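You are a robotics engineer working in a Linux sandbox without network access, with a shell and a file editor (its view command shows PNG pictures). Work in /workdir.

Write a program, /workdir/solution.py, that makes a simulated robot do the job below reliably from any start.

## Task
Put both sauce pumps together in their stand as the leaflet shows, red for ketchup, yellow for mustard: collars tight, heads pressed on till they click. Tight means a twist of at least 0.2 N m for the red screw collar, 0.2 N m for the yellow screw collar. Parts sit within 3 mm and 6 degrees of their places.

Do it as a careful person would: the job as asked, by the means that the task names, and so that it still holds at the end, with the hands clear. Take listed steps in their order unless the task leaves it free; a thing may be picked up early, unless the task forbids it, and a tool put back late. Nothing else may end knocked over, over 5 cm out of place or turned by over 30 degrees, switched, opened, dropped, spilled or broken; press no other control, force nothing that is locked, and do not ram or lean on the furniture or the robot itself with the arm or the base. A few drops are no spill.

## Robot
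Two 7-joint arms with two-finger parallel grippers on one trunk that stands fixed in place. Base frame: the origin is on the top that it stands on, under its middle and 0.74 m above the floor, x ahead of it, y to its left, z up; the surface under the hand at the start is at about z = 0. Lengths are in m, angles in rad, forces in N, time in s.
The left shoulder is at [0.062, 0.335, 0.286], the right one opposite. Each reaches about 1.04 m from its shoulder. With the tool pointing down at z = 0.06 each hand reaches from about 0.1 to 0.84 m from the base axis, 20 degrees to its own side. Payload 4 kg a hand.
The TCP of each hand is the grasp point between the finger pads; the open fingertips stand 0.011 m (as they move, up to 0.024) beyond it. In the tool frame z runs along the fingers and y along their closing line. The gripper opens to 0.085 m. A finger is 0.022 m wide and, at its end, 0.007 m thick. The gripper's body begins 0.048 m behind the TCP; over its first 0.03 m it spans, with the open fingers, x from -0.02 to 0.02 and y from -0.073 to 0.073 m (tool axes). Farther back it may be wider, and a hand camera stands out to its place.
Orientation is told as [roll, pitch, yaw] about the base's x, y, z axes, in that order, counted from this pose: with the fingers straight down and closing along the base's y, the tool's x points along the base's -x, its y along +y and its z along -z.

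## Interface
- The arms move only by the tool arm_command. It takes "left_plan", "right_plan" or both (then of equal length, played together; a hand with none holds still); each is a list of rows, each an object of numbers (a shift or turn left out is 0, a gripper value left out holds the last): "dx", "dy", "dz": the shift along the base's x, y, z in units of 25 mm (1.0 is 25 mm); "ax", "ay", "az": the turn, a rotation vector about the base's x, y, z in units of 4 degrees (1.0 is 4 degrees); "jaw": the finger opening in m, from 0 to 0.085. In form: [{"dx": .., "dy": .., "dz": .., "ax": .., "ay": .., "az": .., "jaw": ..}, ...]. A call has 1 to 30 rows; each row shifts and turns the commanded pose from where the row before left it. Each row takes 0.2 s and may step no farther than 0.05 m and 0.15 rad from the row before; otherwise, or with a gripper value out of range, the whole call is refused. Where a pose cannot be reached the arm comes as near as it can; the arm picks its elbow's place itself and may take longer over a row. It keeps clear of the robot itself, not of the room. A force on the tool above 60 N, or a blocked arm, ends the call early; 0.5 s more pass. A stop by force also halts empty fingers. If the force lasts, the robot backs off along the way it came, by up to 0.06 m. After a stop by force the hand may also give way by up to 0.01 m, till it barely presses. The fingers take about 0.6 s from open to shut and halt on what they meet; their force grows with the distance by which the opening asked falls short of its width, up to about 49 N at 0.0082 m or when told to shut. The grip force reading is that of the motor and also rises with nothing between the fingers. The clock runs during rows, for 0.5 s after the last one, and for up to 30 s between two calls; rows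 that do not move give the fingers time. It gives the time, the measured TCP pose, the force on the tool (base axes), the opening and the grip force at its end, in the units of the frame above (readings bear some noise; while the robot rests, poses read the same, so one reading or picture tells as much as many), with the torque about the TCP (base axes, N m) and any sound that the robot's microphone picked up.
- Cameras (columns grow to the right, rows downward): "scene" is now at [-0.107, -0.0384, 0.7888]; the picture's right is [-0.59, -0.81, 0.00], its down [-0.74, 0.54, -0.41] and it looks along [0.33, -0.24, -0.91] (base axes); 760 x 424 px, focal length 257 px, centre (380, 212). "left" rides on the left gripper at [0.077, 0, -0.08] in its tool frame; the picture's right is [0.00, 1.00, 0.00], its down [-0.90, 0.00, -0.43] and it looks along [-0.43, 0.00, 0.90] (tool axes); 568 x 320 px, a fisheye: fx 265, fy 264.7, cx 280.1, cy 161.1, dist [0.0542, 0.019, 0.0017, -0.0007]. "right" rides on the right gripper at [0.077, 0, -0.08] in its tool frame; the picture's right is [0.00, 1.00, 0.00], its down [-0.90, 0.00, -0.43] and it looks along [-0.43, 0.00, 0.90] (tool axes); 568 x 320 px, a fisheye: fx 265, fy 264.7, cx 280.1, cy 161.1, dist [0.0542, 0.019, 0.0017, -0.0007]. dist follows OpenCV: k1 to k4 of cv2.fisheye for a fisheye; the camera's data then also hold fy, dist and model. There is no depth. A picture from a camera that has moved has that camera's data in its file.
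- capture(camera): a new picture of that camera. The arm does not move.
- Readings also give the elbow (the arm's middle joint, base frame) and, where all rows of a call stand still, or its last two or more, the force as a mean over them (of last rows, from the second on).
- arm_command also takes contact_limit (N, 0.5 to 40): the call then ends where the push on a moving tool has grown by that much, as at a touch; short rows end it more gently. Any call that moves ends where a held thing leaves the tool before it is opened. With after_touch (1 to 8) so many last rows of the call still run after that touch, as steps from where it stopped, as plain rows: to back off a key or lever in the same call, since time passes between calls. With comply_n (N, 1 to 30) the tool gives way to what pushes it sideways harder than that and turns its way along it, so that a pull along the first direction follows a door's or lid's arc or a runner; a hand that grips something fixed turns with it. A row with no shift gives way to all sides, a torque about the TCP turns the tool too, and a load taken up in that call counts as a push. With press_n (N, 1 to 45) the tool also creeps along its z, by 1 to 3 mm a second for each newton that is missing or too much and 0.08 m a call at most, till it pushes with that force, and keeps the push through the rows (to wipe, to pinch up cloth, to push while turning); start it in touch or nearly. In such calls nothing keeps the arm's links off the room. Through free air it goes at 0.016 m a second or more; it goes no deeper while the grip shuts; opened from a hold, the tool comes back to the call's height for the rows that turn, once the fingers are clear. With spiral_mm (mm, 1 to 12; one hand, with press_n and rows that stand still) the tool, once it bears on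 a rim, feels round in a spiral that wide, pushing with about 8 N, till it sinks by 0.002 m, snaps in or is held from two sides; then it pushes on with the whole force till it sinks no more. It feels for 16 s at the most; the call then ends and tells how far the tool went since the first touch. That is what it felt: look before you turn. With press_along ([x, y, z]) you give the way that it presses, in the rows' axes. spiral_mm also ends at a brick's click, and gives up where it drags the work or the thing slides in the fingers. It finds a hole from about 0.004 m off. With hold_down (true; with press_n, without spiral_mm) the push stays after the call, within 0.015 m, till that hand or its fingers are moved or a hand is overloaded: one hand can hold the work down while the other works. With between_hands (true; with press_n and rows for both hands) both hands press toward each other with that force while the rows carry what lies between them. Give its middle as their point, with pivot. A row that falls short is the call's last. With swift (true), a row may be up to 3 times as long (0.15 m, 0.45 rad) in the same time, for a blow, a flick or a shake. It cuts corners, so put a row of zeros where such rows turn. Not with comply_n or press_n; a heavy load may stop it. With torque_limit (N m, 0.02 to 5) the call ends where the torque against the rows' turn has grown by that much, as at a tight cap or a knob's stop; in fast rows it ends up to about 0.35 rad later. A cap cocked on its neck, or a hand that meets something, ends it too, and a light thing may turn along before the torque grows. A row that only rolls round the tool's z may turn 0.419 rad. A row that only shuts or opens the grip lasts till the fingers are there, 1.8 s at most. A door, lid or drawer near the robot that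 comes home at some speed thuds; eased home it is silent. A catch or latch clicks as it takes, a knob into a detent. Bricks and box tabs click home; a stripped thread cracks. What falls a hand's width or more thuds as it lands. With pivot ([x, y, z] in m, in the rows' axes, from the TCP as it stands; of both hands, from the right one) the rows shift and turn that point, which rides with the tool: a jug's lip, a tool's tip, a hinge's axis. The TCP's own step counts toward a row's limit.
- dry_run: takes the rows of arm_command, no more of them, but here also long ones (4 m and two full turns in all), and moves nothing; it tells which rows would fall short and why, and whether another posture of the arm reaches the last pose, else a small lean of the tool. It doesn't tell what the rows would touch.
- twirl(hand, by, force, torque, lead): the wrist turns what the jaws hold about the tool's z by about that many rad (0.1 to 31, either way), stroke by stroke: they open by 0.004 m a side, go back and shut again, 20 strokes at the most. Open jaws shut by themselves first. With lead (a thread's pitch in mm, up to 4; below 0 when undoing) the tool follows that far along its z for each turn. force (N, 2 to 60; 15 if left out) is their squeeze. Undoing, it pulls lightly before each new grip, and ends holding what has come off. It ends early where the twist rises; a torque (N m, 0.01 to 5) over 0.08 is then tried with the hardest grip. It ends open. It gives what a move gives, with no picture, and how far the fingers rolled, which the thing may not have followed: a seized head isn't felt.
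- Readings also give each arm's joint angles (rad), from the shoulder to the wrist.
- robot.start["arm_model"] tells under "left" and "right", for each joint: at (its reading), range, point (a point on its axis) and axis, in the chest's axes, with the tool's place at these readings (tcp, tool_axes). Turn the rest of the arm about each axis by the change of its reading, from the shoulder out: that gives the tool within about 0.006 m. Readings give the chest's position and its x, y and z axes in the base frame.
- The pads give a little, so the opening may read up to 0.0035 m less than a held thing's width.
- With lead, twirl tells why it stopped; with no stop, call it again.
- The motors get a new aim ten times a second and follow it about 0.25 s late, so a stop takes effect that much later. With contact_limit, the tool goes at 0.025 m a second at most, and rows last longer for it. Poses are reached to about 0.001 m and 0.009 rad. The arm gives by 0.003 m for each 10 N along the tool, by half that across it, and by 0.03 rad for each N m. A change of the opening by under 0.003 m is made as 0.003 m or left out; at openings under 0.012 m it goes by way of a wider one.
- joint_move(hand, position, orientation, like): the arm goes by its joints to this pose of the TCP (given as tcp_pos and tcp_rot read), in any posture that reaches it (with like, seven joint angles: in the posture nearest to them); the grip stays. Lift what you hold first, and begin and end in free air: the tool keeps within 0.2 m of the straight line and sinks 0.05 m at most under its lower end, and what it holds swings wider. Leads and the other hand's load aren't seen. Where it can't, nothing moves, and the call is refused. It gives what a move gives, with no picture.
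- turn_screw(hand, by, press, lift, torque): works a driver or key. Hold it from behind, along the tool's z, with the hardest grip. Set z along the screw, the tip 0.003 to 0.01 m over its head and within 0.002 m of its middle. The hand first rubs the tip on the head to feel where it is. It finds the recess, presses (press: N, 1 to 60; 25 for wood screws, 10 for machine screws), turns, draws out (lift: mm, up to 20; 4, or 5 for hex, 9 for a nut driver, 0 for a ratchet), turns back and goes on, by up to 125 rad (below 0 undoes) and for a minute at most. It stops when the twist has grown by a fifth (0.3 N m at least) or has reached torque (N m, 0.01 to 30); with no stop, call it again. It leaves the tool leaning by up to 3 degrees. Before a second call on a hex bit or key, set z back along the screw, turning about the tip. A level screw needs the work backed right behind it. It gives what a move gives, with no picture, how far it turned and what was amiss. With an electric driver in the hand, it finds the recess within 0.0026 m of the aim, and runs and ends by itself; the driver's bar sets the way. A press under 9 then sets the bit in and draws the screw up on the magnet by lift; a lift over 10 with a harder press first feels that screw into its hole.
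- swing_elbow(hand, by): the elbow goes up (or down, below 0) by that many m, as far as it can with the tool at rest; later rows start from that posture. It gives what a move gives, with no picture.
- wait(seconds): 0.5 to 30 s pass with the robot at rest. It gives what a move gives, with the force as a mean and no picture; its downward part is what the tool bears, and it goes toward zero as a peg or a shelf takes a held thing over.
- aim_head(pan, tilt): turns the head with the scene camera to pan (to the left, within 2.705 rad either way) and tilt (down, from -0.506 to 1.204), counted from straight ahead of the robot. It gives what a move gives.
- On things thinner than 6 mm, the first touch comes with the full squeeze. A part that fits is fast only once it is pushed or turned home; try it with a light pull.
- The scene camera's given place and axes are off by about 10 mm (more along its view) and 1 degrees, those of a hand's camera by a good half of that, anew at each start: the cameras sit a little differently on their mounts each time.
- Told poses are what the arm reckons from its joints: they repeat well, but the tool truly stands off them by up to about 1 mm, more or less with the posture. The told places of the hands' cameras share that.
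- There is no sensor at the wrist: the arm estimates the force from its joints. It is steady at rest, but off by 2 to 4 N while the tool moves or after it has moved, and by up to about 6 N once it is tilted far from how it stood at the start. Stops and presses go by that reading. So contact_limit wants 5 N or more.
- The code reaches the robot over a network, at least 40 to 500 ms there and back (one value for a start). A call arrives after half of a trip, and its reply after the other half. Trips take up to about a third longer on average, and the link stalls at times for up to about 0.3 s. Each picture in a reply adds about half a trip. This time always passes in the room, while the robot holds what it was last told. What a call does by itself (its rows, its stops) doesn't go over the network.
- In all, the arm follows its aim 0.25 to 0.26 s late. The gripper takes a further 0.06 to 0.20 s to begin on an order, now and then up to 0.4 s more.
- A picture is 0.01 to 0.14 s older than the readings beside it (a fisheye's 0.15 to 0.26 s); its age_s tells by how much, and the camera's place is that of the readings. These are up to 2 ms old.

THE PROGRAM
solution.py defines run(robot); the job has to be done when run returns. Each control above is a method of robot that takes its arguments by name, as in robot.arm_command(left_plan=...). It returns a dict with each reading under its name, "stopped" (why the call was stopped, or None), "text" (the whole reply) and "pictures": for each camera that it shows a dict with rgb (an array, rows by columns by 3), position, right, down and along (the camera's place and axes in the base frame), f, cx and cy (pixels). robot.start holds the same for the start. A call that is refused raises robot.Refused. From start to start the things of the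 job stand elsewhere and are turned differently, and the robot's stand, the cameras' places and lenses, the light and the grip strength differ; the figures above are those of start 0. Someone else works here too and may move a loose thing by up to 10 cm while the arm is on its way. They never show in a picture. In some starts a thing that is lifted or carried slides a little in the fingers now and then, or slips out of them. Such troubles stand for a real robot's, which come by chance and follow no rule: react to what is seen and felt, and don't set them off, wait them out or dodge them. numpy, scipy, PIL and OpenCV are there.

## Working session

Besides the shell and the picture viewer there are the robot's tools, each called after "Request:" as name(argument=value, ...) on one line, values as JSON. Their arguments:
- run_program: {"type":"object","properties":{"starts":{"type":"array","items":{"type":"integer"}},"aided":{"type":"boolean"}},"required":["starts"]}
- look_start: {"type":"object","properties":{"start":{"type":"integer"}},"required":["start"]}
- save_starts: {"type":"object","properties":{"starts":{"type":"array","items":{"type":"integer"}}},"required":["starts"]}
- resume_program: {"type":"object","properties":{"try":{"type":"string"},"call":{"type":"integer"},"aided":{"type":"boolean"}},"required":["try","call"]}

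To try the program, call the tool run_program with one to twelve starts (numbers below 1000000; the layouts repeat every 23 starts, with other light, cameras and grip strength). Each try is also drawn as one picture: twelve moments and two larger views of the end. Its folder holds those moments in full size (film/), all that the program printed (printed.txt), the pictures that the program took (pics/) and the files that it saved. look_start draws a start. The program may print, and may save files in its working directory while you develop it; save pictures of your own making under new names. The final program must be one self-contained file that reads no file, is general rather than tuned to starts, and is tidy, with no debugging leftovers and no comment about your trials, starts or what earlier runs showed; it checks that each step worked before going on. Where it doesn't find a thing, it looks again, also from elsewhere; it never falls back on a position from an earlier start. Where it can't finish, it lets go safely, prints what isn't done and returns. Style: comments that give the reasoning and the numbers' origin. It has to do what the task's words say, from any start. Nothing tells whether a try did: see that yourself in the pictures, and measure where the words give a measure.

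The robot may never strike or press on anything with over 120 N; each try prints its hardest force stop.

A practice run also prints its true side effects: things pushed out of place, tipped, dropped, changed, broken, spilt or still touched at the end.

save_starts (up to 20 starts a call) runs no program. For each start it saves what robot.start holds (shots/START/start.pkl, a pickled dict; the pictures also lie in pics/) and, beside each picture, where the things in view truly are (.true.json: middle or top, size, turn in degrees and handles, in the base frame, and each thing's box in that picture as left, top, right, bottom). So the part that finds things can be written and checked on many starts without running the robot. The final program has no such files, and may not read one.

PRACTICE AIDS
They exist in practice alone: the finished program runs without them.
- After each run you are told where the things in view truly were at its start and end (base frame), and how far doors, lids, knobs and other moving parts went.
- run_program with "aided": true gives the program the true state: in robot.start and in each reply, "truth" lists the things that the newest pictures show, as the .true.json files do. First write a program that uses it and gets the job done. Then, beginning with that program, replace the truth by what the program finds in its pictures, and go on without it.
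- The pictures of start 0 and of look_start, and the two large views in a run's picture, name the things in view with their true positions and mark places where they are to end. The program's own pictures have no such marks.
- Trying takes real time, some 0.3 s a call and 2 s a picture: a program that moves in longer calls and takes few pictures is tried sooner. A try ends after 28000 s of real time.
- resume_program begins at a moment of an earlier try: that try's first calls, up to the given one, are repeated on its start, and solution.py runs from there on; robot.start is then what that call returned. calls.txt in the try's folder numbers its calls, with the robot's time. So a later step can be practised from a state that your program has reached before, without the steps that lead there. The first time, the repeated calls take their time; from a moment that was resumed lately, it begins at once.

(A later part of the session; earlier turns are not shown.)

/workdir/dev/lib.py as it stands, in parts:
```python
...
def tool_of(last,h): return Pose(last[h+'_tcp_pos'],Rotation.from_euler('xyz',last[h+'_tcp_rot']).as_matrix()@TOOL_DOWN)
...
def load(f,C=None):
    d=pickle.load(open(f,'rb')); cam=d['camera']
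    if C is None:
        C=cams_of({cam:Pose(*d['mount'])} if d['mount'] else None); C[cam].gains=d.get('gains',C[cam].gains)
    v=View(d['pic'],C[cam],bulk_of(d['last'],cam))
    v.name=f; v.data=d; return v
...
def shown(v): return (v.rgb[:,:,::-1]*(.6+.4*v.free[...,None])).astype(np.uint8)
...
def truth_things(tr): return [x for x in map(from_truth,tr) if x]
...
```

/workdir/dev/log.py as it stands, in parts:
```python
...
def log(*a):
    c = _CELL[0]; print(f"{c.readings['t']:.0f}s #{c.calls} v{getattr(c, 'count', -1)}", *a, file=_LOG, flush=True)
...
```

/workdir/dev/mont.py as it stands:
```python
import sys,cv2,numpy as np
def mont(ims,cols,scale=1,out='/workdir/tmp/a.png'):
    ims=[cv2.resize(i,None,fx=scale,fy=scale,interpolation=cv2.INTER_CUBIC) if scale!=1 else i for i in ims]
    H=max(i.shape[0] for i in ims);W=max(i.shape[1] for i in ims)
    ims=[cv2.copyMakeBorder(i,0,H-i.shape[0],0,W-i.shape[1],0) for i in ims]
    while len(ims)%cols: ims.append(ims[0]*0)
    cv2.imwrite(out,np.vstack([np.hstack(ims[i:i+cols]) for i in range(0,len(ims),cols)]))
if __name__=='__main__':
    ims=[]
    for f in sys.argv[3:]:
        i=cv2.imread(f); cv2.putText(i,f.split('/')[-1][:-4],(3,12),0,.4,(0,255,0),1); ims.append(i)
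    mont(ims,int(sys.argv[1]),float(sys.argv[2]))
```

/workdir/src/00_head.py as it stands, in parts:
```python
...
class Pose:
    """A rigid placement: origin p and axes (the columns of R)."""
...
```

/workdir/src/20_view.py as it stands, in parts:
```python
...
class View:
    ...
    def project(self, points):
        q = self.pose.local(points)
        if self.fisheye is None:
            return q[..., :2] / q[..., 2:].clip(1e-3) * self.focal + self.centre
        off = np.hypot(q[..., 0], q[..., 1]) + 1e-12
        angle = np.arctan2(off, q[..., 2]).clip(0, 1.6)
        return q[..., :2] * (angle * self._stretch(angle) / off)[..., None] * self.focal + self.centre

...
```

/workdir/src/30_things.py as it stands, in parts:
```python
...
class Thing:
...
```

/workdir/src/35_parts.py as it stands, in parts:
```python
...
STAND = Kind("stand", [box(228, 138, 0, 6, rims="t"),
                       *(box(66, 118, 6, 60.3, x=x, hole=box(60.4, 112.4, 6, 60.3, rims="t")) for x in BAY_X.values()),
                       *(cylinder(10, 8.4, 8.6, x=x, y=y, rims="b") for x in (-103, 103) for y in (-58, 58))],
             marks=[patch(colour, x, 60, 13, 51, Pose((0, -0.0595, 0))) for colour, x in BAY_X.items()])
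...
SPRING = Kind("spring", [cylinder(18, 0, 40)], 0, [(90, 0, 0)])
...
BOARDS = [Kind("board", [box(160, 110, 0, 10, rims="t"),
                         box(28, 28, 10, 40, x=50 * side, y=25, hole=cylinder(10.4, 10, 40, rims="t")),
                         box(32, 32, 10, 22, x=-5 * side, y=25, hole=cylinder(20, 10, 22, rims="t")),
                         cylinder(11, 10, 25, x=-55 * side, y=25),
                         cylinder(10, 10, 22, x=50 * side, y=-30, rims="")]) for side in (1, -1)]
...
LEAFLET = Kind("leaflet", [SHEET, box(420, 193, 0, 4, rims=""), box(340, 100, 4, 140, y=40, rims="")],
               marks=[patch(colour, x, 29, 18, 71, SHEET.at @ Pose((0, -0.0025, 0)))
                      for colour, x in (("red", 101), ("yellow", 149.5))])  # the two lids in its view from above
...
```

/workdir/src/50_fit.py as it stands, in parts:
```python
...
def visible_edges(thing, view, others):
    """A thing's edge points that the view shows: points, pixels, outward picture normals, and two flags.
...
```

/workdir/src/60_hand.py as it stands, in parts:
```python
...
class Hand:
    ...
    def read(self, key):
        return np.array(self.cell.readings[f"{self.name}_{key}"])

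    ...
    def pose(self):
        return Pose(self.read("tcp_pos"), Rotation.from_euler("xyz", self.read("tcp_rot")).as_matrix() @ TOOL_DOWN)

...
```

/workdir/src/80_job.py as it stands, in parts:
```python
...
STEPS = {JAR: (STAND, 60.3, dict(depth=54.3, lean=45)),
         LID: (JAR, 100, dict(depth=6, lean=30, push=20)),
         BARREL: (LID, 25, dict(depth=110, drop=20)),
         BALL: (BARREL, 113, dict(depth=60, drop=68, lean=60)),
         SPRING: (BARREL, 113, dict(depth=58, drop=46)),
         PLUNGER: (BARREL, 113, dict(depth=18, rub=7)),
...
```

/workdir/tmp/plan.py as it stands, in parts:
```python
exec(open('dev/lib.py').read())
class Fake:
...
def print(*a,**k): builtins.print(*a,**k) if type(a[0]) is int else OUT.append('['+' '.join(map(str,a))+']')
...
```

Request:
run_program(starts=[72,73,76,80,86], aided=true)

```text
start 72: the program ran to its end; ended at 1595 s after 946 calls; force stops 0; side effects: none; picture: runs/017_start72/film.png
truly, at the start (base frame, m): sauce jar middle [0.294, -0.386, 0.05], turned -172.0 degrees; red jar lid middle [0.598, -0.379, 0.013], turned 163.0 degrees; pump barrel middle [0.389, -0.365, 0.057], turned 174.0 degrees; valve ball middle [0.422, -0.134, 0.027], turned 81.0 degrees; pump spring middle [0.649, -0.152, 0.02], turned -33.0 degrees; red plunger middle [0.356, 0.096, 0.033], turned 62.0 degrees; sauce jar middle [0.474, 0.531, 0.05], turned -6.0 degrees; yellow jar lid middle [0.547, 0.39, 0.013], turned 53.0 degrees; pump barrel middle [0.443, 0.088, 0.063], turned -40.0 degrees; valve ball middle [0.369, 0.247, 0.027], turned 67.0 degrees; pump spring middle [0.573, 0.191, 0.02], turned 35.0 degrees; yellow plunger middle [0.338, 0.143, 0.033], turned 103.0 degrees; red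 screw collar middle [0.585, -0.008, 0.012], turned -53.0 degrees; red pump head middle [0.522, -0.144, 0.015], turned -57.0 degrees; yellow screw collar middle [0.386, 0.502, 0.012], turned 43.0 degrees; yellow pump head middle [0.61, 0.088, 0.015], turned 56.0 degrees
truly, at the end (base frame, m): sauce jar middle [0.449, -0.002, 0.056], turned -90.0 degrees; red jar lid middle [0.449, -0.002, 0.113], turned -89.0 degrees; red plunger middle [0.448, 0.003, 0.144], turned -83.0 degrees; sauce jar middle [0.45, 0.102, 0.056], turned -89.0 degrees; yellow jar lid middle [0.45, 0.102, 0.112], turned 89.0 degrees; pump barrel middle [0.449, -0.002, 0.072], turned -178.0 degrees; yellow plunger middle [0.45, 0.102, 0.142], turned 85.0 degrees; red screw collar middle [0.585, -0.008, 0.012], turned -53.0 degrees; red pump head middle [0.522, -0.144, 0.015], turned -57.0 degrees; yellow screw collar middle [0.45, 0.102, 0.125], turned -29.0 degrees; yellow pump head middle [0.481, 0.102, 0.179], turned 90.0 degrees
red plunger: the red plunger does not sit in its place
red plunger: the red plunger does not sit in its place
red plunger: the red plunger does not go into its place
red plunger: the red plunger slipped out of the fingers
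red plunger: no plunger was found for the red pump
red plunger: no plunger was found for the red pump
red pump: not done: plunger, collar, head
yellow pump: done

start 73: the program ran to its end; ended at 1482 s after 905 calls; force stops 0; side effects: none; picture: runs/017_start73/film.png
truly, at the start (base frame, m): sauce jar middle [0.888, -0.403, 0.05], turned -25.0 degrees; red jar lid middle [0.831, -0.227, 0.013], turned 54.0 degrees; pump barrel middle [0.734, -0.024, 0.057], turned -115.0 degrees; valve ball middle [0.568, -0.214, 0.027], turned 145.0 degrees; pump spring middle [0.662, -0.251, 0.03], turned 86.0 degrees; red plunger middle [0.599, 0.064, 0.033], turned 83.0 degrees; sauce jar middle [0.071, 0.127, 0.05], turned -67.0 degrees; yellow jar lid middle [0.3, 0.327, 0.013], turned 152.0 degrees; pump barrel middle [0.169, 0.002, 0.057], turned -94.0 degrees; valve ball middle [0.329, 0.074, 0.027], turned 137.0 degrees; pump spring middle [0.335, -0.103, 0.02], turned 54.0 degrees; yellow plunger middle [0.385, 0.17, 0.033], turned 16.0 degrees; red screw collar middle [0.718, -0.41, 0.012], turned 122.0 degrees; red pump head middle [0.704, -0.106, 0.015], turned 16.0 degrees; yellow screw collar middle [0.383, 0.253, 0.012], turned 36.0 degrees; yellow pump head middle [0.473, 0.152, 0.015], turned -76.0 degrees
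truly, at the end (base frame, m): sauce jar middle [0.458, -0.034, 0.056], turned -44.0 degrees; red jar lid middle [0.532, -0.105, 0.112], turned 136.0 degrees; pump barrel middle [0.533, -0.105, 0.071], turned -50.0 degrees; red plunger middle [0.533, -0.105, 0.147], turned 71.0 degrees; sauce jar middle [0.532, -0.106, 0.056], turned 135.0 degrees; yellow jar lid middle [0.459, -0.034, 0.112], turned 136.0 degrees; pump barrel middle [0.459, -0.034, 0.07], turned -138.0 degrees; yellow plunger middle [0.459, -0.034, 0.142], turned -18.0 degrees; red screw collar middle [0.718, -0.41, 0.012], turned 122.0 degrees; red pump head middle [0.704, -0.106, 0.015], turned 16.0 degrees; yellow screw collar middle [0.459, -0.034, 0.125], turned -7.0 degrees; yellow pump head middle [0.481, -0.013, 0.177], turned 135.0 degrees
red plunger: the red plunger does not sit in its place
red plunger: the red plunger is not where it was
red plunger: no plunger was found for the red pump
red plunger: no plunger was found for the red pump
red plunger: no plunger was found for the red pump
red plunger: no plunger was found for the red pump
red pump: not done: plunger, collar, head
yellow pump: done

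start 76: the program ran to its end; ended at 1380 s after 843 calls; force stops 0; side effects: none; picture: runs/017_start76/film.png
truly, at the start (base frame, m): sauce jar middle [0.737, -0.483, 0.05], turned -44.0 degrees; red jar lid middle [0.873, -0.247, 0.013], turned 47.0 degrees; pump barrel middle [0.461, -0.048, 0.063], turned 37.0 degrees; valve ball middle [0.618, -0.26, 0.027], turned 137.0 degrees; pump spring middle [0.685, -0.062, 0.02], turned 51.0 degrees; red plunger middle [0.76, -0.295, 0.033], turned -20.0 degrees; sauce jar middle [0.207, -0.105, 0.05], turned 166.0 degrees; yellow jar lid middle [0.17, 0.195, 0.013], turned -68.0 degrees; pump barrel middle [0.228, 0.334, 0.057], turned -112.0 degrees; valve ball middle [0.402, 0.111, 0.027], turned 158.0 degrees; pump spring middle [0.476, -0.202, 0.02], turned -151.0 degrees; yellow plunger middle [0.299, 0.068, 0.043], turned 176.0 degrees; red screw collar middle [0.816, -0.35, 0.012], turned 25.0 degrees; red pump head middle [0.73, -0.154, 0.015], turned 161.0 degrees; yellow screw collar middle [0.57, 0.083, 0.012], turned -44.0 degrees; yellow pump head middle [0.42, 0.245, 0.015], turned -41.0 degrees
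truly, at the end (base frame, m): sauce jar middle [0.458, -0.034, 0.056], turned -44.0 degrees; red jar lid middle [0.532, -0.108, 0.112], turned 134.0 degrees; red plunger middle [0.531, -0.109, 0.142], turned -26.0 degrees; sauce jar middle [0.532, -0.108, 0.056], turned 136.0 degrees; yellow jar lid middle [0.458, -0.034, 0.112], turned 135.0 degrees; yellow plunger middle [0.457, -0.034, 0.142], turned 152.0 degrees; red screw collar middle [0.532, -0.108, 0.125], turned 93.0 degrees; red pump head middle [0.554, -0.088, 0.18], turned 132.0 degrees; yellow screw collar middle [0.458, -0.034, 0.125], turned -62.0 degrees; yellow pump head middle [0.479, -0.011, 0.177], turned 136.0 degrees
red lid: the red lid is not where it was
red pump: done
yellow pump: done

start 80: the program ran to its end; ended at 1483 s after 793 calls; force stops 0; side effects: none; picture: runs/017_start80/film.png
truly, at the start (base frame, m): sauce jar middle [0.758, -0.38, 0.05], turned -87.0 degrees; red jar lid middle [0.922, -0.232, 0.013], turned -152.0 degrees; pump barrel middle [0.612, -0.147, 0.057], turned 110.0 degrees; valve ball middle [0.566, -0.212, 0.027], turned 140.0 degrees; pump spring middle [0.639, -0.196, 0.02], turned 160.0 degrees; red plunger middle [0.7, -0.104, 0.033], turned 10.0 degrees; sauce jar middle [0.111, 0.155, 0.05], turned 148.0 degrees; yellow jar lid middle [0.316, 0.312, 0.013], turned -44.0 degrees; pump barrel middle [0.439, -0.2, 0.057], turned -34.0 degrees; valve ball middle [0.312, 0.015, 0.027], turned 118.0 degrees; pump spring middle [0.374, 0.122, 0.02], turned 19.0 degrees; yellow plunger middle [0.533, 0.107, 0.033], turned 152.0 degrees; red screw collar middle [0.808, -0.118, 0.012], turned 80.0 degrees; red pump head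 middle [0.642, -0.055, 0.015], turned 169.0 degrees; yellow screw collar middle [0.572, 0.062, 0.012], turned -104.0 degrees; yellow pump head middle [0.478, 0.176, 0.015], turned -142.0 degrees
truly, at the end (base frame, m): sauce jar middle [0.531, -0.108, 0.056], turned -45.0 degrees; red jar lid middle [0.532, -0.108, 0.112], turned -45.0 degrees; pump barrel middle [0.532, -0.107, 0.07], turned 109.0 degrees; pump spring middle [0.532, -0.108, 0.089], turned -173.0 degrees; red plunger middle [0.532, -0.107, 0.142], turned 12.0 degrees; sauce jar middle [0.459, -0.033, 0.056], turned 136.0 degrees; yellow jar lid middle [0.459, -0.033, 0.112], turned -45.0 degrees; pump barrel middle [0.459, -0.034, 0.07], turned -20.0 degrees; valve ball middle [0.459, -0.034, 0.073], turned 124.0 degrees; pump spring middle [0.458, -0.033, 0.089], turned 3.0 degrees; yellow plunger middle [0.459, -0.032, 0.142], turned 137.0 degrees; red screw collar middle [0.532, -0.108, 0.125], turned 77.0 degrees; red pump head middle [0.553, -0.085, 0.178], turned 135.0 degrees; yellow screw collar middle [0.459, -0.033, 0.125], turned -111.0 degrees; yellow pump head middle [0.483, -0.009, 0.177], turned 134.0 degrees
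red pump: done
yellow pump: done

start 86: the program ran to its end; ended at 1249 s after 764 calls; force stops 0; side effects: none; picture: runs/017_start86/film.png
truly, at the start (base frame, m): sauce jar middle [0.746, -0.494, 0.05], turned 157.0 degrees; red jar lid middle [0.857, -0.318, 0.013], turned -132.0 degrees; pump barrel middle [0.684, -0.134, 0.057], turned -50.0 degrees; valve ball middle [0.622, -0.183, 0.027], turned 127.0 degrees; pump spring middle [0.458, -0.164, 0.02], turned 130.0 degrees; red plunger middle [0.522, -0.416, 0.033], turned -5.0 degrees; sauce jar middle [0.403, 0.181, 0.05], turned 58.0 degrees; yellow jar lid middle [0.281, 0.272, 0.013], turned 3.0 degrees; pump barrel middle [0.184, 0.198, 0.057], turned -108.0 degrees; valve ball middle [0.37, 0.025, 0.027], turned 134.0 degrees; pump spring middle [0.166, 0.355, 0.02], turned 148.0 degrees; yellow plunger middle [0.349, -0.149, 0.033], turned 34.0 degrees; red screw collar middle [0.768, -0.34, 0.012], turned -168.0 degrees; red pump head middle [0.803, -0.182, 0.015], turned 11.0 degrees; yellow screw collar middle [0.158, 0.066, 0.012], turned 123.0 degrees; yellow pump head middle [0.663, -0.036, 0.015], turned -138.0 degrees
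truly, at the end (base frame, m): sauce jar middle [0.459, -0.034, 0.056], turned 135.0 degrees; red jar lid middle [0.532, -0.108, 0.112], turned -46.0 degrees; pump barrel middle [0.531, -0.108, 0.07], turned -44.0 degrees; pump spring middle [0.531, -0.107, 0.089], turned 94.0 degrees; red plunger middle [0.532, -0.108, 0.142], turned 33.0 degrees; sauce jar middle [0.532, -0.108, 0.056], turned -45.0 degrees; yellow jar lid middle [0.459, -0.034, 0.112], turned -45.0 degrees; valve ball middle [0.531, -0.108, 0.073], turned 176.0 degrees; yellow plunger middle [0.458, -0.034, 0.142], turned 41.0 degrees; red screw collar middle [0.532, -0.108, 0.125], turned -133.0 degrees; red pump head middle [0.552, -0.085, 0.179], turned 136.0 degrees; yellow screw collar middle [0.459, -0.034, 0.125], turned 54.0 degrees; yellow pump head middle [0.48, -0.012, 0.179], turned 135.0 degrees
red pump: done
yellow pump: done
```

```bash
cd /workdir; for s in 72 73; do awk '/===== red ball/{p=1} /===== yellow ball/{p=0} /===== red spring/{p=1} /===== yellow spring/{p=0} /===== red plunger/{p=1} /===== yellow plunger/{p=0} p' runs/017_start$s/log.txt | grep -v "  review\|gather" | cut -d' ' -f3- | cut -c1-150 | head -48; echo; done
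```

```text
v77 ===== red ball cpu 59
v77  take ball right [423 -134 27] lean 0 cost 0 grip 0 open 32
v81   load 0.71/12 moved [0.5 0.1 0.1] [-0.0 0.0 -0.0] err[0.4 -0.4 0.4] tilt 0.0/1
v81  taken, gap [12.0]
v81  leave ball at barrel [450 -2 68] lean 0 drop 61
v82   load 0.68/13 moved [-2.5 0.3 3.8] [-0.2 -0.8 -3.6] err[-1.2 -2.9 -3.6] tilt 0.8/1
v82   host barrel 0.84/45 moved [0.6 -0.8 0.1] -0.4 err[1.1 0.1 0.6] tilt 0.1/0
v83   load 0.75/13 moved [-0.8 0.3 1.8] [0.1 -1.3 1.7] err[-1.5 -3.3 -5.6] tilt 1.4/1
v83   host barrel 0.74/32 moved [0.6 -0.9 0.2] -0.4 err[1.1 0.1 0.6] tilt 0.1/0
v83   lower True from [0.4 0.1 11.0][-0.1 0.0 0.2] M[-0.08 0.04 -0.12] to [0.4 0.1 -0.6] F [0.0 0.5 0.0]
v84   inspect ball [0.0 0.0 0.0][0.0 0.0 42.2] err[0.4 1.0 0.9] tilt 0.0/21
v91 ===== red spring cpu 63
v91  take spring left [573 190 20] lean 0 cost 0 grip 1 open 38
v95   load 0.62/48 moved [-3.3 0.3 1.8] [0.0 -2.0 -1.5] err[-1.0 0.1 -2.0] tilt 2.0/0
v95  taken, gap [17.5]
v95  leave spring at barrel [450 -2 70] lean 2 drop 30
v96   load 0.48/52 moved [0.1 0.1 0.0] [-0.1 0.0 -0.2] err[-0.9 0.8 -1.7] tilt 0.1/2
v96   host barrel 0.88/43 moved [0.2 -1.6 0.0] -0.3 err[0.5 -0.7 0.4] tilt 0.1/0
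v97   load 0.55/53 moved [2.0 0.1 0.7] [-0.1 7.6 0.4] err[0.6 -0.5 -2.9] tilt 7.7/2
v97   host barrel 0.90/36 moved [0.3 -1.4 0.0] -0.1 err[0.6 -0.6 0.4] tilt 0.1/0
v97     arm_command {'contact_limit': 7} STOP hand): the force on the tool changed by as much as was asked HEARD None [0.0 -0.8 -1.3]
v97    push 10 spiral_mm F[0.0 -0.8 -1.3] M[0.12 -0.13 0.06] moved [2.4 -1.6 -23.2] F [2.1 -1.0 4.8]
v97   lower True from [0.0 -0.4 32.7][-0.1 0.0 0.1] M[0.12 -0.11 -0.04] to [2.7 -1.5 -2.4] F [2.1 -1.0 4.8]
v98   inspect spring [0.2 -0.5 -0.1][1.0 1.0 -40.8] err[-3.3 -0.2 0.8] tilt 1.4/0
v105 ===== red plunger cpu 67
v105  take red plunger right [357 96 33] lean 0 cost 0 grip 0 open 30
v109   load 0.65/77 moved [-0.2 -0.0 -0.1] [0.1 -0.0 0.0] err[1.1 0.0 -0.2] tilt 0.1/0
v109  taken, gap [10.8]
v109  leave red plunger at barrel [450 -2 110] lean 0 drop 0
v110   load 0.66/77 moved [0.1 0.1 -0.0] [-0.1 0.0 -0.0] err[0.9 -0.1 -0.0] tilt 0.3/0
v110   host barrel 0.89/41 moved [1.3 1.4 -0.2] 0.4 err[-0.2 0.4 0.2] tilt 0.1/0
v111   load 0.64/79 moved [0.1 0.0 -0.0] [0.0 0.1 -0.0] err[0.5 -0.4 -0.4] tilt 0.4/0
v111   host barrel 0.88/41 moved [1.0 1.2 0.0] 0.4 err[-0.6 0.4 0.5] tilt 0.2/0
v111     arm_command {'contact_limit': 14} STOP hand): the force on the tool changed by as much as was asked HEARD None [-0.7 -0.8 1.8]
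v111    push 17 spiral_mm F[-0.7 -0.8 1.8] M[0.07 0.11 0.03] moved [2.6 3.7 -4.1] F [-5.0 -0.2 8.0]
v111   lower False from [-0.1 -0.1 23.3][-0.0 -0.1 0.2] M[0.00 -0.14 -0.07] to [2.5 4.0 11.1] F [-5.0 -0.2 8.0]
v112   load 0.69/79 moved [-0.3 0.0 -0.0] [0.0 -0.1 -0.0] err[1.0 -0.2 -0.4] tilt 0.4/0
v112   host barrel 0.03/40 moved [0.4 0.5 0.4] 0.3 err[-2.2 1.5 -11.2] tilt 0.1/2
v112     arm_command {'contact_limit': 14} STOP hand): the force on the tool changed by as much as was asked HEARD None [-0.9 0.0 1.0]
v112    push 17 spiral_mm F[-0.9 0.0 1.0] M[-0.03 0.04 -0.02] moved [-4.6 3.4 -2.7] F [0.3 -3.1 10.6]
v112   lower False from [0.4 0.2 19.4][-0.1 -0.7 -0.2] M[0.17 0.11 -0.10] to [-4.0 3.3 6.7] F [0.3 -3.1 10.6]
v113   load 0.61/75 moved [-1.2 0.0 -0.1] [0.0 -0.7 -0.0] err[1.8 -1.1 -0.8] tilt 0.2/0
v113   host barrel 0.42/31 moved [0.7 0.4 -0.1] -0.0 err[5.1 0.4 -13.7] tilt 0.0/2
v113    push 17 spiral_mm F[-2.9 -2.5 11.6] M[0.07 0.11 0.01] moved [-4.6 -1.0 -5.3] F [-0.1 -0.1 8.9]
v113   lower True from [-0.8 0.6 16.5][0.3 0.6 0.0] M[0.01 -0.07 -0.04] to [-4.2 -0.9 0.4] F [-0.1 -0.1 8.9]
v115   inspect red plunger [-0.6 1.2 2.9][3.3 0.5 139.8] err[2.7 -0.1 1.8] tilt 2.6/6
v119   inspect red plunger [-0.3 2.1 0.7][7.0 -1.4 139.7] err[1.0 0.1 -0.6] tilt 5.5/6
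v119 TROUBLE the red plunger does not sit in its place

v71 ===== red ball cpu 73
v71  take ball right [570 -215 27] lean 0 cost 0 grip 0 open 32
v75   load 0.78/13 moved [-4.1 0.8 5.7] [-0.7 -10.5 -5.3] err[-3.6 -3.5 -6.2] tilt 10.6/2
v75  taken, gap [12.2]
v75  leave ball at barrel [533 -109 68] lean 11 drop 56
v76   load 0.31/13 moved [0.0 -0.0 -0.0] [-0.0 0.0 0.0] err[-1.2 -2.9 -6.6] tilt 0.1/11
v76   host barrel 0.74/35 moved [0.1 1.1 -0.3] 0.0 err[1.6 -0.7 0.2] tilt 0.1/0
v77   load 0.70/15 moved [-0.4 0.2 -0.1] [-0.0 -0.1 -0.5] err[-1.8 -3.6 -6.4] tilt 0.2/11
v77   host barrel 0.78/27 moved [0.3 1.0 -0.2] 0.1 err[1.8 -0.8 0.3] tilt 0.1/0
v77   lower True from [0.3 0.2 8.9][-0.1 0.0 -0.0] M[-0.29 -0.09 -0.04] to [-0.2 0.1 -0.2] F [0.6 -1.1 0.3]
v78   inspect ball [0.0 0.0 0.0][0.0 -0.0 -59.5] err[1.6 -1.9 1.0] tilt 0.0/84
v85 ===== red spring cpu 77
v85  take spring right [336 -103 20] lean 0 cost 0 grip 1 open 38
v89   load 0.49/47 moved [0.2 0.1 0.0] [-0.0 0.1 0.0] err[1.4 0.4 -0.3] tilt 0.2/1
v89  taken, gap [17.9]
v89  leave spring at barrel [533 -109 70] lean 0 drop 32
v90   load 0.54/46 moved [-1.1 -0.0 0.2] [0.0 -6.8 0.4] err[0.2 -0.1 0.1] tilt 6.9/1
v90   host barrel 0.92/45 moved [-1.0 0.9 -0.1] 0.1 err[0.5 -0.8 0.4] tilt 0.1/0
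v91   load 0.60/49 moved [1.4 0.0 -1.2] [-0.1 8.9 0.1] err[1.8 -0.4 0.6] tilt 8.9/7
v91   host barrel 0.94/33 moved [-0.8 0.6 0.1] 0.1 err[0.6 -1.1 0.6] tilt 0.2/0
v91   lower True from [0.3 0.3 30.7][0.1 0.1 0.2] M[0.11 -0.05 -0.12] to [0.1 0.1 -0.3] F [-3.2 -1.2 -0.8]
v92   inspect spring [-0.3 0.2 0.0][0.2 -0.9 -100.4] err[2.7 -0.3 1.0] tilt 0.9/0
v100 ===== red plunger cpu 82
v100  take red plunger right [600 63 33] lean 0 cost 0 grip 0 open 30
v104   load 0.82/79 moved [0.4 0.3 0.0] [-0.2 -0.1 0.1] err[0.1 -0.7 -0.2] tilt 0.2/0
v104  taken, gap [10.9]
v104  leave red plunger at barrel [533 -109 110] lean 0 drop 0
v105   load 0.76/82 moved [0.0 0.1 -0.0] [0.0 -0.1 0.1] err[0.2 -0.7 0.0] tilt 0.1/1
v105   host barrel 0.92/42 moved [-0.8 1.3 0.3] -0.0 err[1.7 -0.6 0.8] tilt 0.1/0
v106   load 0.77/81 moved [0.1 -0.0 -0.0] [0.1 0.0 0.0] err[0.8 -0.6 0.3] tilt 0.2/1
v106   host barrel 0.90/40 moved [-0.7 1.3 0.3] -0.0 err[1.8 -0.5 0.8] tilt 0.1/0
v106     arm_command {'contact_limit': 14} STOP hand): the force on the tool changed by as much as was asked HEARD None [-1.2 -0.1 1.3]
v106    push 17 spiral_mm F[-1.2 -0.1 1.3] M[0.01 -0.13 -0.19] moved [4.0 2.7 -4.4] F [-7.2 -1.3 8.1]
v106   lower False from [-0.1 -0.0 22.6][0.0 0.3 -0.1] M[0.20 0.07 -0.10] to [3.9 2.6 10.3] F [-7.2 -1.3 8.1]
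v107   load 0.66/81 moved [-0.7 0.1 -0.0] [-0.2 -0.6 0.0] err[0.6 -1.0 -0.0] tilt 0.7/1
v107   host barrel 0.15/42 moved [0.4 -0.5 0.8] -0.0 err[-0.0 -0.4 -8.7] tilt 0.1/1
v107    push 17 spiral_mm F[-3.9 0.3 11.8] M[-0.11 0.23 -0.19] moved [-1.1 3.7 -5.3] F [-0.9 -1.6 5.9]
v107   lower True from [0.1 0.3 17.7][-0.5 -0.4 -0.3] M[-0.07 0.21 -0.12] to [-0.5 3.5 2.2] F [-0.9 -1.6 5.9]
v109   inspect red plunger [-1.1 0.4 2.7][-0.2 0.5 -40.6] err[-0.4 -2.9 -1.3] tilt 0.5/1
v113   inspect red plunger [-1.4 1.2 2.6][0.3 0.9 -40.6] err[-0.0 -2.6 -1.4] tilt 0.9/1
v113 TROUBLE the red plunger does not sit in its place
v113 ===== red plunger cpu 87
v113  take red plunger right [533 -108 146] lean 1 cost 0 grip 0 open 30
v116 TROUBLE the red plunger is not where it was
v116 ===== red plunger cpu 88
v116 TROUBLE the right arm reaches none of the poses
v116 TROUBLE the right arm reaches none of the poses
v116 TROUBLE the right arm reaches none of the poses
```

```bash
cd /workdir && cat > dev/low.py <<'E'
import sys,re,glob
# usage: low.py RUN kind...   -> one line per placement
for f in sorted(glob.glob(f'/workdir/runs/{sys.argv[1]}_*/log.txt')):
    out=None
    for l in open(f):
        w=l.split(None,3)[3].strip()
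        if w.startswith('leave') or w.startswith('====='):
            if out: print(out)
            out=None
            if w.startswith('leave') and any(k in w.split(' at ')[0] for k in sys.argv[2:]): out=f.split('start')[1].split('/')[0]+' '+w.split(' at ')[0][6:]+' L'+w.split('lean ')[1].split()[0]+':'
        elif out:
            if w.startswith('arm_command'): out+=' snap' if 'HEARD snap' in w else ' stop' if 'changed by' in w else ' sank' if 'bears again' in w else ' <'+w.split('STOP')[1].split('HEARD')[0].strip()[-40:]+'>'
            if w.startswith('push'): out+=' '+('SP' if 'spiral' in w else 'P')+' '+w.split('moved ')[1].replace(' F ','F')
            if w.startswith('lower'): out+=' '+w.split()[1][0]+w.split(' to ')[1].replace(' F ','F')
            if w.startswith('inspect') and 'None' not in w: out+=' I'+re.search(r'\[.*?\]',w).group(0)+'t'+w.split('tilt ')[-1].split()[0][:8]
            if w.startswith('TROUBLE'): out+=' !'
    if out: print(out)
E
python3 dev/low.py 017 plunger | cut -c1-330; echo; python3 dev/low.py 017 jar lid | cut -c1-220
```

```text
72 red plunger L0: stop SP [2.6 3.7 -4.1]F[-5.0 -0.2 8.0] F[2.5 4.0 11.1]F[-5.0 -0.2 8.0] stop SP [-4.6 3.4 -2.7]F[0.3 -3.1 10.6] F[-4.0 3.3 6.7]F[0.3 -3.1 10.6] SP [-4.6 -1.0 -5.3]F[-0.1 -0.1 8.9] T[-4.2 -0.9 0.4]F[-0.1 -0.1 8.9] I[-0.6 1.2 2.9]t2.6/6 I[-0.3 2.1 0.7]t5.5/6 !
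72 red plunger L10: T[0.2 -0.1 0.6]F[-1.3 -1.4 5.3] I[-0.2 -0.4 0.1]t6.2/7 I[-1.4 0.5 0.9]t7.7/7 !
72 red plunger L13: stop SP [0.3 0.5 -1.8]F[1.1 -2.5 8.2] F[0.5 0.9 12.2]F[1.1 -2.5 8.2] stop SP [0.8 1.1 -0.7]F[0.0 -1.2 6.9] F[1.3 2.5 13.2]F[0.0 -1.2 6.9] stop SP [-0.3 -0.8 -0.8]F[0.0 0.4 5.5] F[0.5 0.7 11.0]F[0.0 0.4 5.5] stop SP [0.3 -0.1 -0.5]F[-3.6 -1.1 9.3] F[0.4 0.9 10.3]F[-3.6 -1.1 9.3] !
72 red plunger L24: !
72 yellow plunger L0: SP [2.3 3.2 -4.5]F[-3.0 -2.0 8.1] T[2.7 3.5 -0.7]F[-3.0 -2.0 8.1] I[1.0 2.3 -0.6]t2.2/1
73 red plunger L0: stop SP [4.0 2.7 -4.4]F[-7.2 -1.3 8.1] F[3.9 2.6 10.3]F[-7.2 -1.3 8.1] SP [-1.1 3.7 -5.3]F[-0.9 -1.6 5.9] T[-0.5 3.5 2.2]F[-0.9 -1.6 5.9] I[-1.1 0.4 2.7]t0.5/1 I[-1.4 1.2 2.6]t0.9/1 !
73 yellow plunger L0: stop sank SP [1.4 -2.7 -16.1]F[-1.9 1.2 0.1] T[1.5 -2.3 -1.2]F[-1.9 1.2 0.1] I[0.1 1.4 -0.6]t0.7/0
76 red plunger L15: SP [2.8 1.7 -3.3]F[-10.2 -4.9 10.3] T[3.4 1.6 -0.6]F[-10.2 -4.9 10.3] I[-2.2 -0.1 -1.1]t1.8/2
76 yellow plunger L0: stop sank SP [3.5 -1.4 -16.2]F[-1.0 0.3 1.2] T[3.4 -1.3 -0.5]F[-1.0 0.3 1.2] I[0.4 1.5 -0.1]t2.8/1
80 red plunger L0: SP [-3.4 -3.9 -2.5]F[6.6 2.0 10.4] T[-3.3 -3.3 2.2]F[6.6 2.0 10.4] I[-0.5 -1.5 -1.8]t2.6/0
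80 yellow plunger L0: SP [0.8 3.6 -6.5]F[-4.4 -5.6 10.3] T[1.8 4.2 -0.6]F[-4.4 -5.6 10.3] I[-3.4 2.0 -2.6]t9.3/2 I[-3.1 0.4 -1.0]t2.7/2
86 red plunger L0: SP [2.4 -2.7 -3.8]F[2.0 4.1 7.6] T[2.9 -2.8 -1.2]F[2.0 4.1 7.6] I[-0.9 1.9 -0.8]t1.4/1
86 yellow plunger L0: stop sank SP [-0.1 -1.9 -16.1]F[-0.7 1.5 0.4] T[-0.0 -1.6 -1.3]F[-0.7 1.5 0.4] I[-0.7 -0.5 -2.0]t1.3/0

72 jar L15: T[0.7 -0.3 -0.2]F[0.1 -0.8 2.3] I[-0.9 0.0 -0.8]t0.5/0
72 jar L0: T[-0.0 -0.8 -0.2]F[-1.7 0.7 5.0] I[-1.5 0.2 -0.4]t0.4/0
72 red lid L0: P [0.5 0.3 -0.3]F[-5.4 -1.4 19.6] T[0.3 0.5 -0.3]F[-5.4 -1.4 19.6] I[-0.0 0.7 0.1]t0.1/0
72 yellow lid L0: P [0.4 0.4 -0.9]F[-4.6 1.0 19.4] T[0.4 -0.2 -0.6]F[-4.6 1.0 19.4] I[-0.1 0.3 0.2]t0.7/0
73 jar L15: stop sank SP [-1.4 0.6 -53.8]F[1.1 -0.2 1.4] T[-1.3 0.2 0.4]F[1.1 -0.2 1.4] I[0.8 0.2 -0.6]t0.6/0
73 jar L30: stop sank SP [0.0 -2.3 -54.3]F[-0.1 -0.6 0.7] T[0.2 -3.1 -1.4]F[-0.1 -0.6 0.7] I[0.3 -0.0 -0.0]t1.0/0
73 red lid L15: P [-0.8 0.7 -0.9]F[-3.9 0.5 20.1] T[-0.1 0.6 0.6]F[-3.9 0.5 20.1] I[-0.2 -0.0 0.6]t0.8/0
73 yellow lid L0: P [1.0 1.2 -1.2]F[-3.9 -4.3 18.9] T[1.1 0.8 -1.0]F[-3.9 -4.3 18.9] I[0.9 1.1 0.6]t0.5/0
76 jar L0: T[0.2 -0.5 -0.1]F[-0.9 0.3 3.4] I[-0.9 -0.7 -1.1]t0.2/0
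76 jar L15: stop sank SP [-1.4 0.4 -52.0]F[-0.1 -0.6 0.2] T[-0.8 0.4 0.3]F[-0.1 -0.6 0.2] I[-0.2 0.5 -0.8]t0.6/0
76 red lid L45: ! ! T[-0.0 0.4 1.6]F[-1.1 -1.0 7.6]
76 red lid L0: P [0.6 0.8 -2.5]F[-4.7 -4.5 19.9] T[1.0 0.5 -0.8]F[-4.7 -4.5 19.9] I[-0.1 -0.5 -0.2]t0.6/0
76 yellow lid L4: P [0.3 0.7 -4.2]F[-5.2 -4.1 15.7] T[0.6 1.0 -2.5]F[-5.2 -4.1 15.7] I[0.3 -1.3 0.1]t0.1/0
80 jar L11: T[0.3 -0.1 -0.1]F[-1.2 1.6 3.4] I[-0.5 -0.0 -1.4]t0.4/0
80 jar L0: T[-0.0 0.3 -0.6]F[-0.7 -0.4 2.1] I[0.3 0.3 -1.4]t0.5/0
80 red lid L45: ! ! T[0.4 -0.7 1.1]F[-3.0 1.4 3.4]
80 red lid L0: P [1.4 -0.7 -3.7]F[-3.2 -0.5 15.7] T[1.0 -0.1 -3.1]F[-3.2 -0.5 15.7] I[-1.0 -0.7 0.3]t0.3/0
80 yellow lid L0: P [0.4 0.4 -0.9]F[-3.2 -2.0 18.8] T[0.6 0.4 -0.8]F[-3.2 -2.0 18.8] I[0.1 -0.3 0.1]t0.6/0
86 jar L0: T[-0.2 -0.3 -0.3]F[1.3 -0.6 0.7] I[0.1 0.8 -1.4]t0.7/0
86 jar L30: T[0.9 -0.3 -0.1]F[-1.1 -0.7 5.3] I[-0.5 -0.2 -0.6]t0.4/0
86 red lid L30: stop SP [-0.6 -0.8 -6.6]F[0.1 -0.4 9.7] P [0.0 0.0 -0.1]F[-3.1 -1.7 19.5] T[-0.8 -1.0 -1.0]F[-3.1 -1.7 19.5] I[0.1 -1.0 -0.1]t0.3/0
86 yellow lid L0: P [0.1 0.0 -0.1]F[-3.8 -1.7 19.8] T[-0.0 0.3 0.6]F[-3.8 -1.7 19.8] I[-0.3 -0.1 0.6]t0.4/0
```

```bash
cd /workdir && python3 dev/low.py 017 barrel spring collar head | cut -c1-250; grep -h -i "twirl\|pressed\|point_sp\|refused" runs/017_*/log.txt | cut -d' ' -f4- | cut -c1-170 | sort | uniq -c | sort -rn | head -20
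```

```text
72 barrel L0: T[-0.5 0.2 -0.1]F[-0.6 -1.9 -0.6]
72 barrel L0: T[-0.2 -0.1 -1.3]F[1.3 -0.9 2.7] I[-2.2 -0.5 -1.8]t1.2/0
72 barrel L0: T[0.4 -0.1 -1.3]F[0.3 -1.1 2.5] I[0.2 -1.3 -1.3]t0.7/0
72 spring L2: stop SP [2.4 -1.6 -23.2]F[2.1 -1.0 4.8] T[2.7 -1.5 -2.4]F[2.1 -1.0 4.8] I[0.2 -0.5 -0.1]t1.4/0
72 spring L0: stop sank SP [-4.0 3.2 -27.2]F[-0.5 -0.6 2.0] T[-3.6 3.2 -2.8]F[-0.5 -0.6 2.0] I[0.3 0.2 0.1]t0.8/0
72 yellow collar L0: T[-0.4 -1.0 -1.0]F[-0.3 -2.9 -0.7] I[0.6 0.3 -1.0]t0.4/0 I[-0.4 0.1 0.0]t0.3/0
72 yellow head L0: snap P [0.9 -0.5 -5.7]F[-2.6 0.6 22.7] T[1.4 -1.4 -0.6]F[-2.6 0.6 22.7] I[-1.3 0.2 -1.0]t1.0/1 I[-1.4 0.1 -1.2]t1.4/1
73 barrel L19: T[-0.0 0.3 -0.4]F[1.6 -0.2 1.5] I[-1.2 0.4 0.1]t1.2/0
73 barrel L0: T[0.2 -0.1 -1.2]F[-0.2 -1.4 0.6] I[-1.2 -0.7 -0.6]t0.9/0
73 spring L0: T[0.1 0.1 -0.3]F[-3.2 -1.2 -0.8] I[-0.3 0.2 0.0]t0.9/0
73 spring L0: stop sank SP [1.6 -3.6 -5.3]F[-0.7 -0.6 0.6] F[1.8 -3.5 17.6]F[-0.7 -0.6 0.6] stop sank SP [-2.9 -0.9 -25.2]F[-0.5 -2.8 1.2] T[-2.6 -1.1 -2.9]F[-0.5 -2.8 1.2] I[0.5 0.5 -0.2]t2.0/0
73 yellow collar L0: T[-0.3 0.5 -0.6]F[-1.5 -1.1 4.1] I[-0.0 -0.3 0.1]t0.4/0 I[-0.4 -1.0 0.8]t0.2/0
73 yellow head L0: P [1.2 1.0 -1.6]F[-3.5 -2.8 25.2] T[1.9 1.7 4.1]F[-3.5 -2.8 25.2] I[-0.3 -1.0 3.9]t0.5/0 snap I[-0.1 0.2 -1.0]t1.7/1
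76 barrel L0: stop sank SP [0.4 -3.3 -30.0]F[-1.8 -0.4 1.8] T[0.4 -3.8 -0.3]F[-1.8 -0.4 1.8]
76 barrel L0: T[-0.3 -0.2 -0.9]F[0.9 -0.6 0.7] I[1.6 1.0 -1.1]t1.2/0
76 barrel L15: T[-0.7 0.1 -1.2]F[-0.6 -1.0 1.3] I[1.2 1.2 -1.6]t0.7/0
76 spring L1: T[-0.1 -0.5 -0.2]F[-0.3 -1.7 1.0] I[0.4 -0.0 0.5]t1.0/0
76 spring L0: stop sank SP [-2.8 -1.0 -26.8]F[-1.3 -0.4 2.0] T[-2.3 -0.6 -2.9]F[-1.3 -0.4 2.0] I[0.6 0.0 0.0]t1.7/0
76 red collar L15: stop SP [-5.2 -5.0 -3.9]F[6.0 1.5 7.7] T[-5.6 -4.9 0.2]F[6.0 1.5 7.7] I[1.8 -3.1 -1.4]t2.1/0 I[0.2 0.8 0.2]t0.5/0
76 yellow collar L0: T[0.0 0.8 -0.0]F[-2.3 -1.1 2.3] I[0.1 -1.2 -0.2]t2.5/0 I[-0.8 0.5 -0.1]t0.5/0
76 red head L0: snap P [0.0 0.4 -5.6]F[-3.7 -2.4 18.1] T[1.0 0.7 -0.7]F[-3.7 -2.4 18.1] I[-0.2 2.7 -0.5]t2.8/3 I[0.1 2.6 -0.6]t2.5/3
76 yellow head L0: sank SP [-1.2 1.5 -5.6]F[0.2 1.6 0.7] snap P [0.9 -1.0 -4.1]F[-3.9 4.0 18.6] T[1.3 -0.5 -0.8]F[-3.9 4.0 18.6] I[3.2 0.7 -0.3]t3.6/3 I[3.4 0.7 -0.3]t3.6/3
80 barrel L0: T[-0.0 -0.1 -1.9]F[2.1 0.4 1.2] I[1.8 1.4 -1.3]t1.4/0
80 barrel L0: T[0.0 0.1 -2.0]F[0.6 -0.1 0.5] I[1.0 1.1 -1.4]t0.9/0
80 spring L3: stop SP [-0.8 -0.8 -26.1]F[3.3 1.3 11.0] T[-1.2 -0.8 -3.3]F[3.3 1.3 11.0] I[0.5 0.4 -0.0]t1.7/0
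80 spring L0: stop SP [0.4 0.0 -25.6]F[-2.0 0.3 9.8] T[0.8 0.4 -4.0]F[-2.0 0.3 9.8] I[0.1 0.8 -0.2]t2.1/0
80 red collar L15: stop sank SP [-1.7 0.3 -41.7]F[0.2 -0.2 2.1] T[-0.9 -0.8 -0.5]F[0.2 -0.2 2.1] I[-0.1 -0.4 -1.1]t0.2/0 I[0.6 1.8 -0.2]t0.4/0
80 yellow collar L0: stop sank SP [-1.1 -2.4 -6.8]F[-0.2 1.2 3.2] T[-1.1 -2.6 -0.6]F[-0.2 1.2 3.2] I[1.1 -0.3 -0.8]t0.9/0 I[0.2 -1.4 0.2]t0.3/0
80 red head L0: SP [0.3 -2.7 -6.2]F[1.3 3.1 6.9] snap P [0.4 0.1 -3.5]F[-1.4 2.3 21.6] T[1.4 -2.0 -1.6]F[-1.4 2.3 21.6] I[0.9 -1.9 -1.4]t0.6/0 I[1.6 -2.1 -1.0]t0.6/0
80 yellow head L0: snap SP [-0.7 -1.3 -8.3]F[0.6 1.1 1.3] P [0.7 1.0 -1.5]F[-1.7 -1.0 22.9] T[1.3 0.6 -0.5]F[-1.7 -1.0 22.9] I[-1.2 1.0 -0.8]t3.8/4 I[-1.3 0.6 -0.4]t3.6/4
86 barrel L0: T[-0.3 0.2 -1.0]F[-0.9 0.0 0.2] I[2.1 1.2 -1.2]t1.0/0
86 barrel L0: T[-0.1 -0.1 -0.8]F[-0.6 1.0 -0.3] I[-0.7 -0.7 -1.1]t0.2/0
86 spring L0: T[0.4 0.2 0.1]F[-0.1 -0.8 1.0] I[-0.0 -0.0 0.6]t0.3/0
86 spring L30: stop sank SP [-6.1 -1.9 -21.4]F[-1.6 1.3 1.8] T[-6.4 -2.0 -1.2]F[-1.6 1.3 1.8] I[0.1 -0.7 -0.1]t1.9/0
86 red collar L15: T[0.3 0.7 -0.8]F[-0.7 3.0 2.2] I[0.0 -0.2 -1.2]t2.2/0 I[0.5 -0.3 -0.2]t0.1/0
86 yellow collar L0: T[0.2 0.1 -0.7]F[-0.7 1.6 3.7] I[0.2 -0.1 -0.8]t0.6/0 I[-0.1 -0.7 0.2]t0.3/0
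86 red head L15: snap P [1.1 1.1 -5.6]F[-2.9 1.0 18.2] T[1.5 1.8 -1.5]F[-2.9 1.0 18.2] I[0.9 -1.8 -1.7]t1.4/3 I[1.0 -1.4 -1.3]t2.4/3
86 yellow head L0: snap P [0.8 0.3 -5.6]F[-1.5 -0.9 18.3] T[1.8 0.9 -0.2]F[-1.5 -0.9 18.3] I[0.1 -1.3 -0.6]t1.4/2 I[0.3 -1.1 -1.0]t1.5/2
      4 TROUBLE joint_move was refused: it found no way there; nothing moved
      1   pressed snap
      1     twirl {'hand': 'right', 'by': 20, 'lead': 3, 'torque': 0.35} STOP the twist at the wrist rose to the torque asked for HEARD None [0.8 1.8 -0.5]
      1     twirl {'hand': 'right', 'by': 20, 'lead': 3, 'torque': 0.35} STOP the twist at the wrist rose to the torque asked for HEARD None [0.8 0.4 1.3]
      1     twirl {'hand': 'right', 'by': 20, 'lead': 3, 'torque': 0.35} STOP the twist at the wrist rose to the torque asked for HEARD None [0.6 1.1 2.8]
      1     twirl {'hand': 'right', 'by': 20, 'lead': 3, 'torque': 0.35} STOP the twist at the wrist rose to the torque asked for HEARD None [0.5 -2.0 -1.7]
      1     twirl {'hand': 'right', 'by': 20, 'lead': 3, 'torque': 0.35} STOP the twist at the wrist rose to the torque asked for HEARD None [-1.6 -0.1 -0.8]
      1     twirl {'hand': 'right', 'by': 20, 'lead': 3, 'torque': 0.35} STOP the twist at the wrist rose to the torque asked for HEARD None [-1.4 -0.4 -0.6]
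      1     twirl {'hand': 'right', 'by': 20, 'lead': 3, 'torque': 0.35} STOP the twist at the wrist rose to the torque asked for HEARD None [-0.4 -0.5 -1.0]
      1     twirl {'hand': 'left', 'by': 20, 'lead': 3, 'torque': 0.35} STOP the twist at the wrist rose to the torque asked for HEARD None [-0.4 -0.6 -0.5]
      1     refused right from [0.087 0.997 -0.213 0.949 -2.473 -0.501 -0.658] to [-0.576 0.582 -0.310 1.870 -1.386 0.269 -1.219] other [0.340 -0.309 0.927 1.682 -2.691 -1.157 1.
      1     refused right from [0.077 0.883 -0.143 1.122 0.560 0.002 0.026] to [0.134 0.736 -0.078 1.370 1.347 -0.463 -0.348] other [0.342 -0.307 0.934 1.679 -2.695 -1.159 1.951]
      1     refused right from [0.017 1.031 -0.213 0.874 0.215 0.469 -0.030] to [0.134 0.736 -0.078 1.370 1.347 -0.463 -0.348] other [0.342 -0.307 0.934 1.679 -2.695 -1.159 1.951
      1     refused right from [-0.253 0.791 -0.276 1.410 -1.913 -0.119 -0.949] to [-0.576 0.582 -0.310 1.870 -1.386 0.269 -1.219] other [0.340 -0.309 0.927 1.682 -2.691 -1.157 1
```

```bash
cd /workdir && cat >> dev/lib.py <<'E'
KINDS={k.name:k for k in (*STEPS,STAND,LEAFLET,BOARDS[0])}
def things_of(v): return [Thing(KINDS[n],Pose(p,R),c) for n,c,p,R in v.data['things']]
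def held_of(v):
    for h,(n,c,p,R) in v.data['holds'].items(): return Thing(KINDS[n],tool_of(v.data['last'],h)@Pose(p,R),c)
def logged(run,pat):
    import re
    return [(f[:-7]+f'v{int(l.split()[2][1:]):03d}.pkl',l) for f in sorted(glob.glob(f'/workdir/runs/{run}/log.txt')) for l in open(f) if re.search(pat,l)]
def nearest_truth(v,t):
    T=[x for x in truth_things(v.data['truth'] or []) if x.kind is t.kind]
    return min(T,key=lambda x:np.linalg.norm(x.true_centre-t.middle)) if T else None
def tile(ims,cols,out='/workdir/tmp/a.png'):
    h,w=max(i.shape[0] for i in ims),max(i.shape[1] for i in ims); im=np.zeros((h*-(-len(ims)//cols),w*cols,3),np.uint8)
    for k,i in enumerate(ims): im[k//cols*h:k//cols*h+i.shape[0],k%cols*w:k%cols*w+i.shape[1]]=i
    cv2.imwrite(out,im)
def around(v,p,r,z,things=(),raw=False):
    c=v.project(p); M=np.array([[z,0,z*(r-c[0])],[0,z,z*(r-c[1])]]); im=cv2.warpAffine(v.rgb[:,:,::-1] if raw else shown(v),M,(int(2*r*z),)*2,flags=cv2.INTER_CUBIC)
    for t in things:
        for a in visible_edges(t,v,())[1]: cv2.circle(im,tuple((a*z+M[:,2]).round().astype(int).tolist()),1,(0,0,255),-1)
    return im
E
python3 - <<'E'
exec(open('dev/lib.py').read())
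ims=[]
for f,l in logged('017_start[78][26]',' take spring')[:5]:
    n=int(f[-7:-4])
    for k in (1,2,3,4,6):
        v=load(f[:-7]+f'{n+k:03d}.pkl'); t=held_of(v) or min((t for t in things_of(v) if t.kind is SPRING),key=lambda t:np.linalg.norm(t.middle-v.pose.p))
        T=nearest_truth(v,t); ims.append(around(v,t.middle,55,2.2,[T] if T and k!=6 else []))
tile(ims,5)
for f,l in logged('017_*','review spring'): print(l.split('spring')[1].split('tilt')[0].replace('True','').strip(),end=' | ' if int(f[-7:-4])%1==0 else '\n')
E
```

```text
0.66/55 moved [2.8 0.5 0.0] err[2.6 -0.3 0.0] | 0.75/81 moved [0.1 -0.5 0.0] err[2.8 -0.7 0.0] | 0.71/81 moved [-0.2 -0.2 -0.0] err[2.5 -0.9 -0.0] | 0.54/56 moved [-0.8 2.7 0.0] err[-1.0 3.1 0.0] | 0.68/81 moved [1.3 -2.2 0.0] err[0.3 1.0 0.0] | 0.68/81 moved [0.4 -0.6 -0.0] err[0.7 0.4 -0.0] | 0.61/56 moved [-0.3 -0.4 0.0] err[1.1 -0.3 0.0] | 0.75/81 moved [0.3 -0.1 0.0] err[1.4 -0.4 0.0] | 0.71/81 moved [0.1 0.3 0.0] err[1.5 -0.2 0.0] | 0.45/56 moved [0.8 -0.6 0.0] err[0.6 -0.9 -0.0] | 0.73/81 moved [0.4 -0.5 0.4] err[1.0 -1.4 0.4] | 0.73/79 moved [-0.2 0.2 -0.4] err[0.8 -1.2 0.0] | 0.72/55 moved [0.2 0.8 0.0] err[0.2 1.4 0.0] | 0.72/81 moved [0.2 0.1 -0.0] err[0.4 1.6 -0.0] | 0.70/48 moved [0.6 1.4 0.0] err[1.0 3.0 -0.0] | 0.65/56 moved [-0.8 2.0 0.0] err[-1.2 2.8 0.0] | 0.78/81 moved [0.7 -0.5 0.0] err[-0.5 2.3 0.0] | 0.70/81 moved [-0.0 -0.2 -0.0] err[-0.5 2.1 -0.0] | 0.69/56 moved [0.8 2.2 0.0] err[0.8 2.0 0.0] | 0.70/81 moved [-0.6 -1.5 -0.0] err[0.2 0.5 -0.0] | 0.63/81 moved [-0.1 -0.8 0.0] err[0.2 -0.3 -0.0] | 0.46/56 moved [-2.0 0.8 0.0] err[-2.7 0.6 0.0] | 0.64/81 moved [0.7 0.7 -0.0] err[-2.0 1.3 -0.0] | 0.70/81 moved [1.4 -0.8 -0.0] err[-0.6 0.6 -0.0] | 0.40/56 moved [1.1 1.4 0.0] err[0.4 1.5 -0.0] | 0.65/80 moved [-0.1 -0.6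 -0.0] err[0.2 0.9 -0.0] | 0.49/80 moved [-0.2 -0.4 0.0] err[0.1 0.5 0.0] | 0.57/56 moved [0.3 1.2 -0.0] err[-1.1 -0.2 0.0] | 0.60/82 moved [-0.5 0.8 -0.0] err[-1.6 0.6 -0.0] | 0.57/82 moved [-1.8 0.9 -0.0] err[-3.4 1.6 -0.0] | 
```

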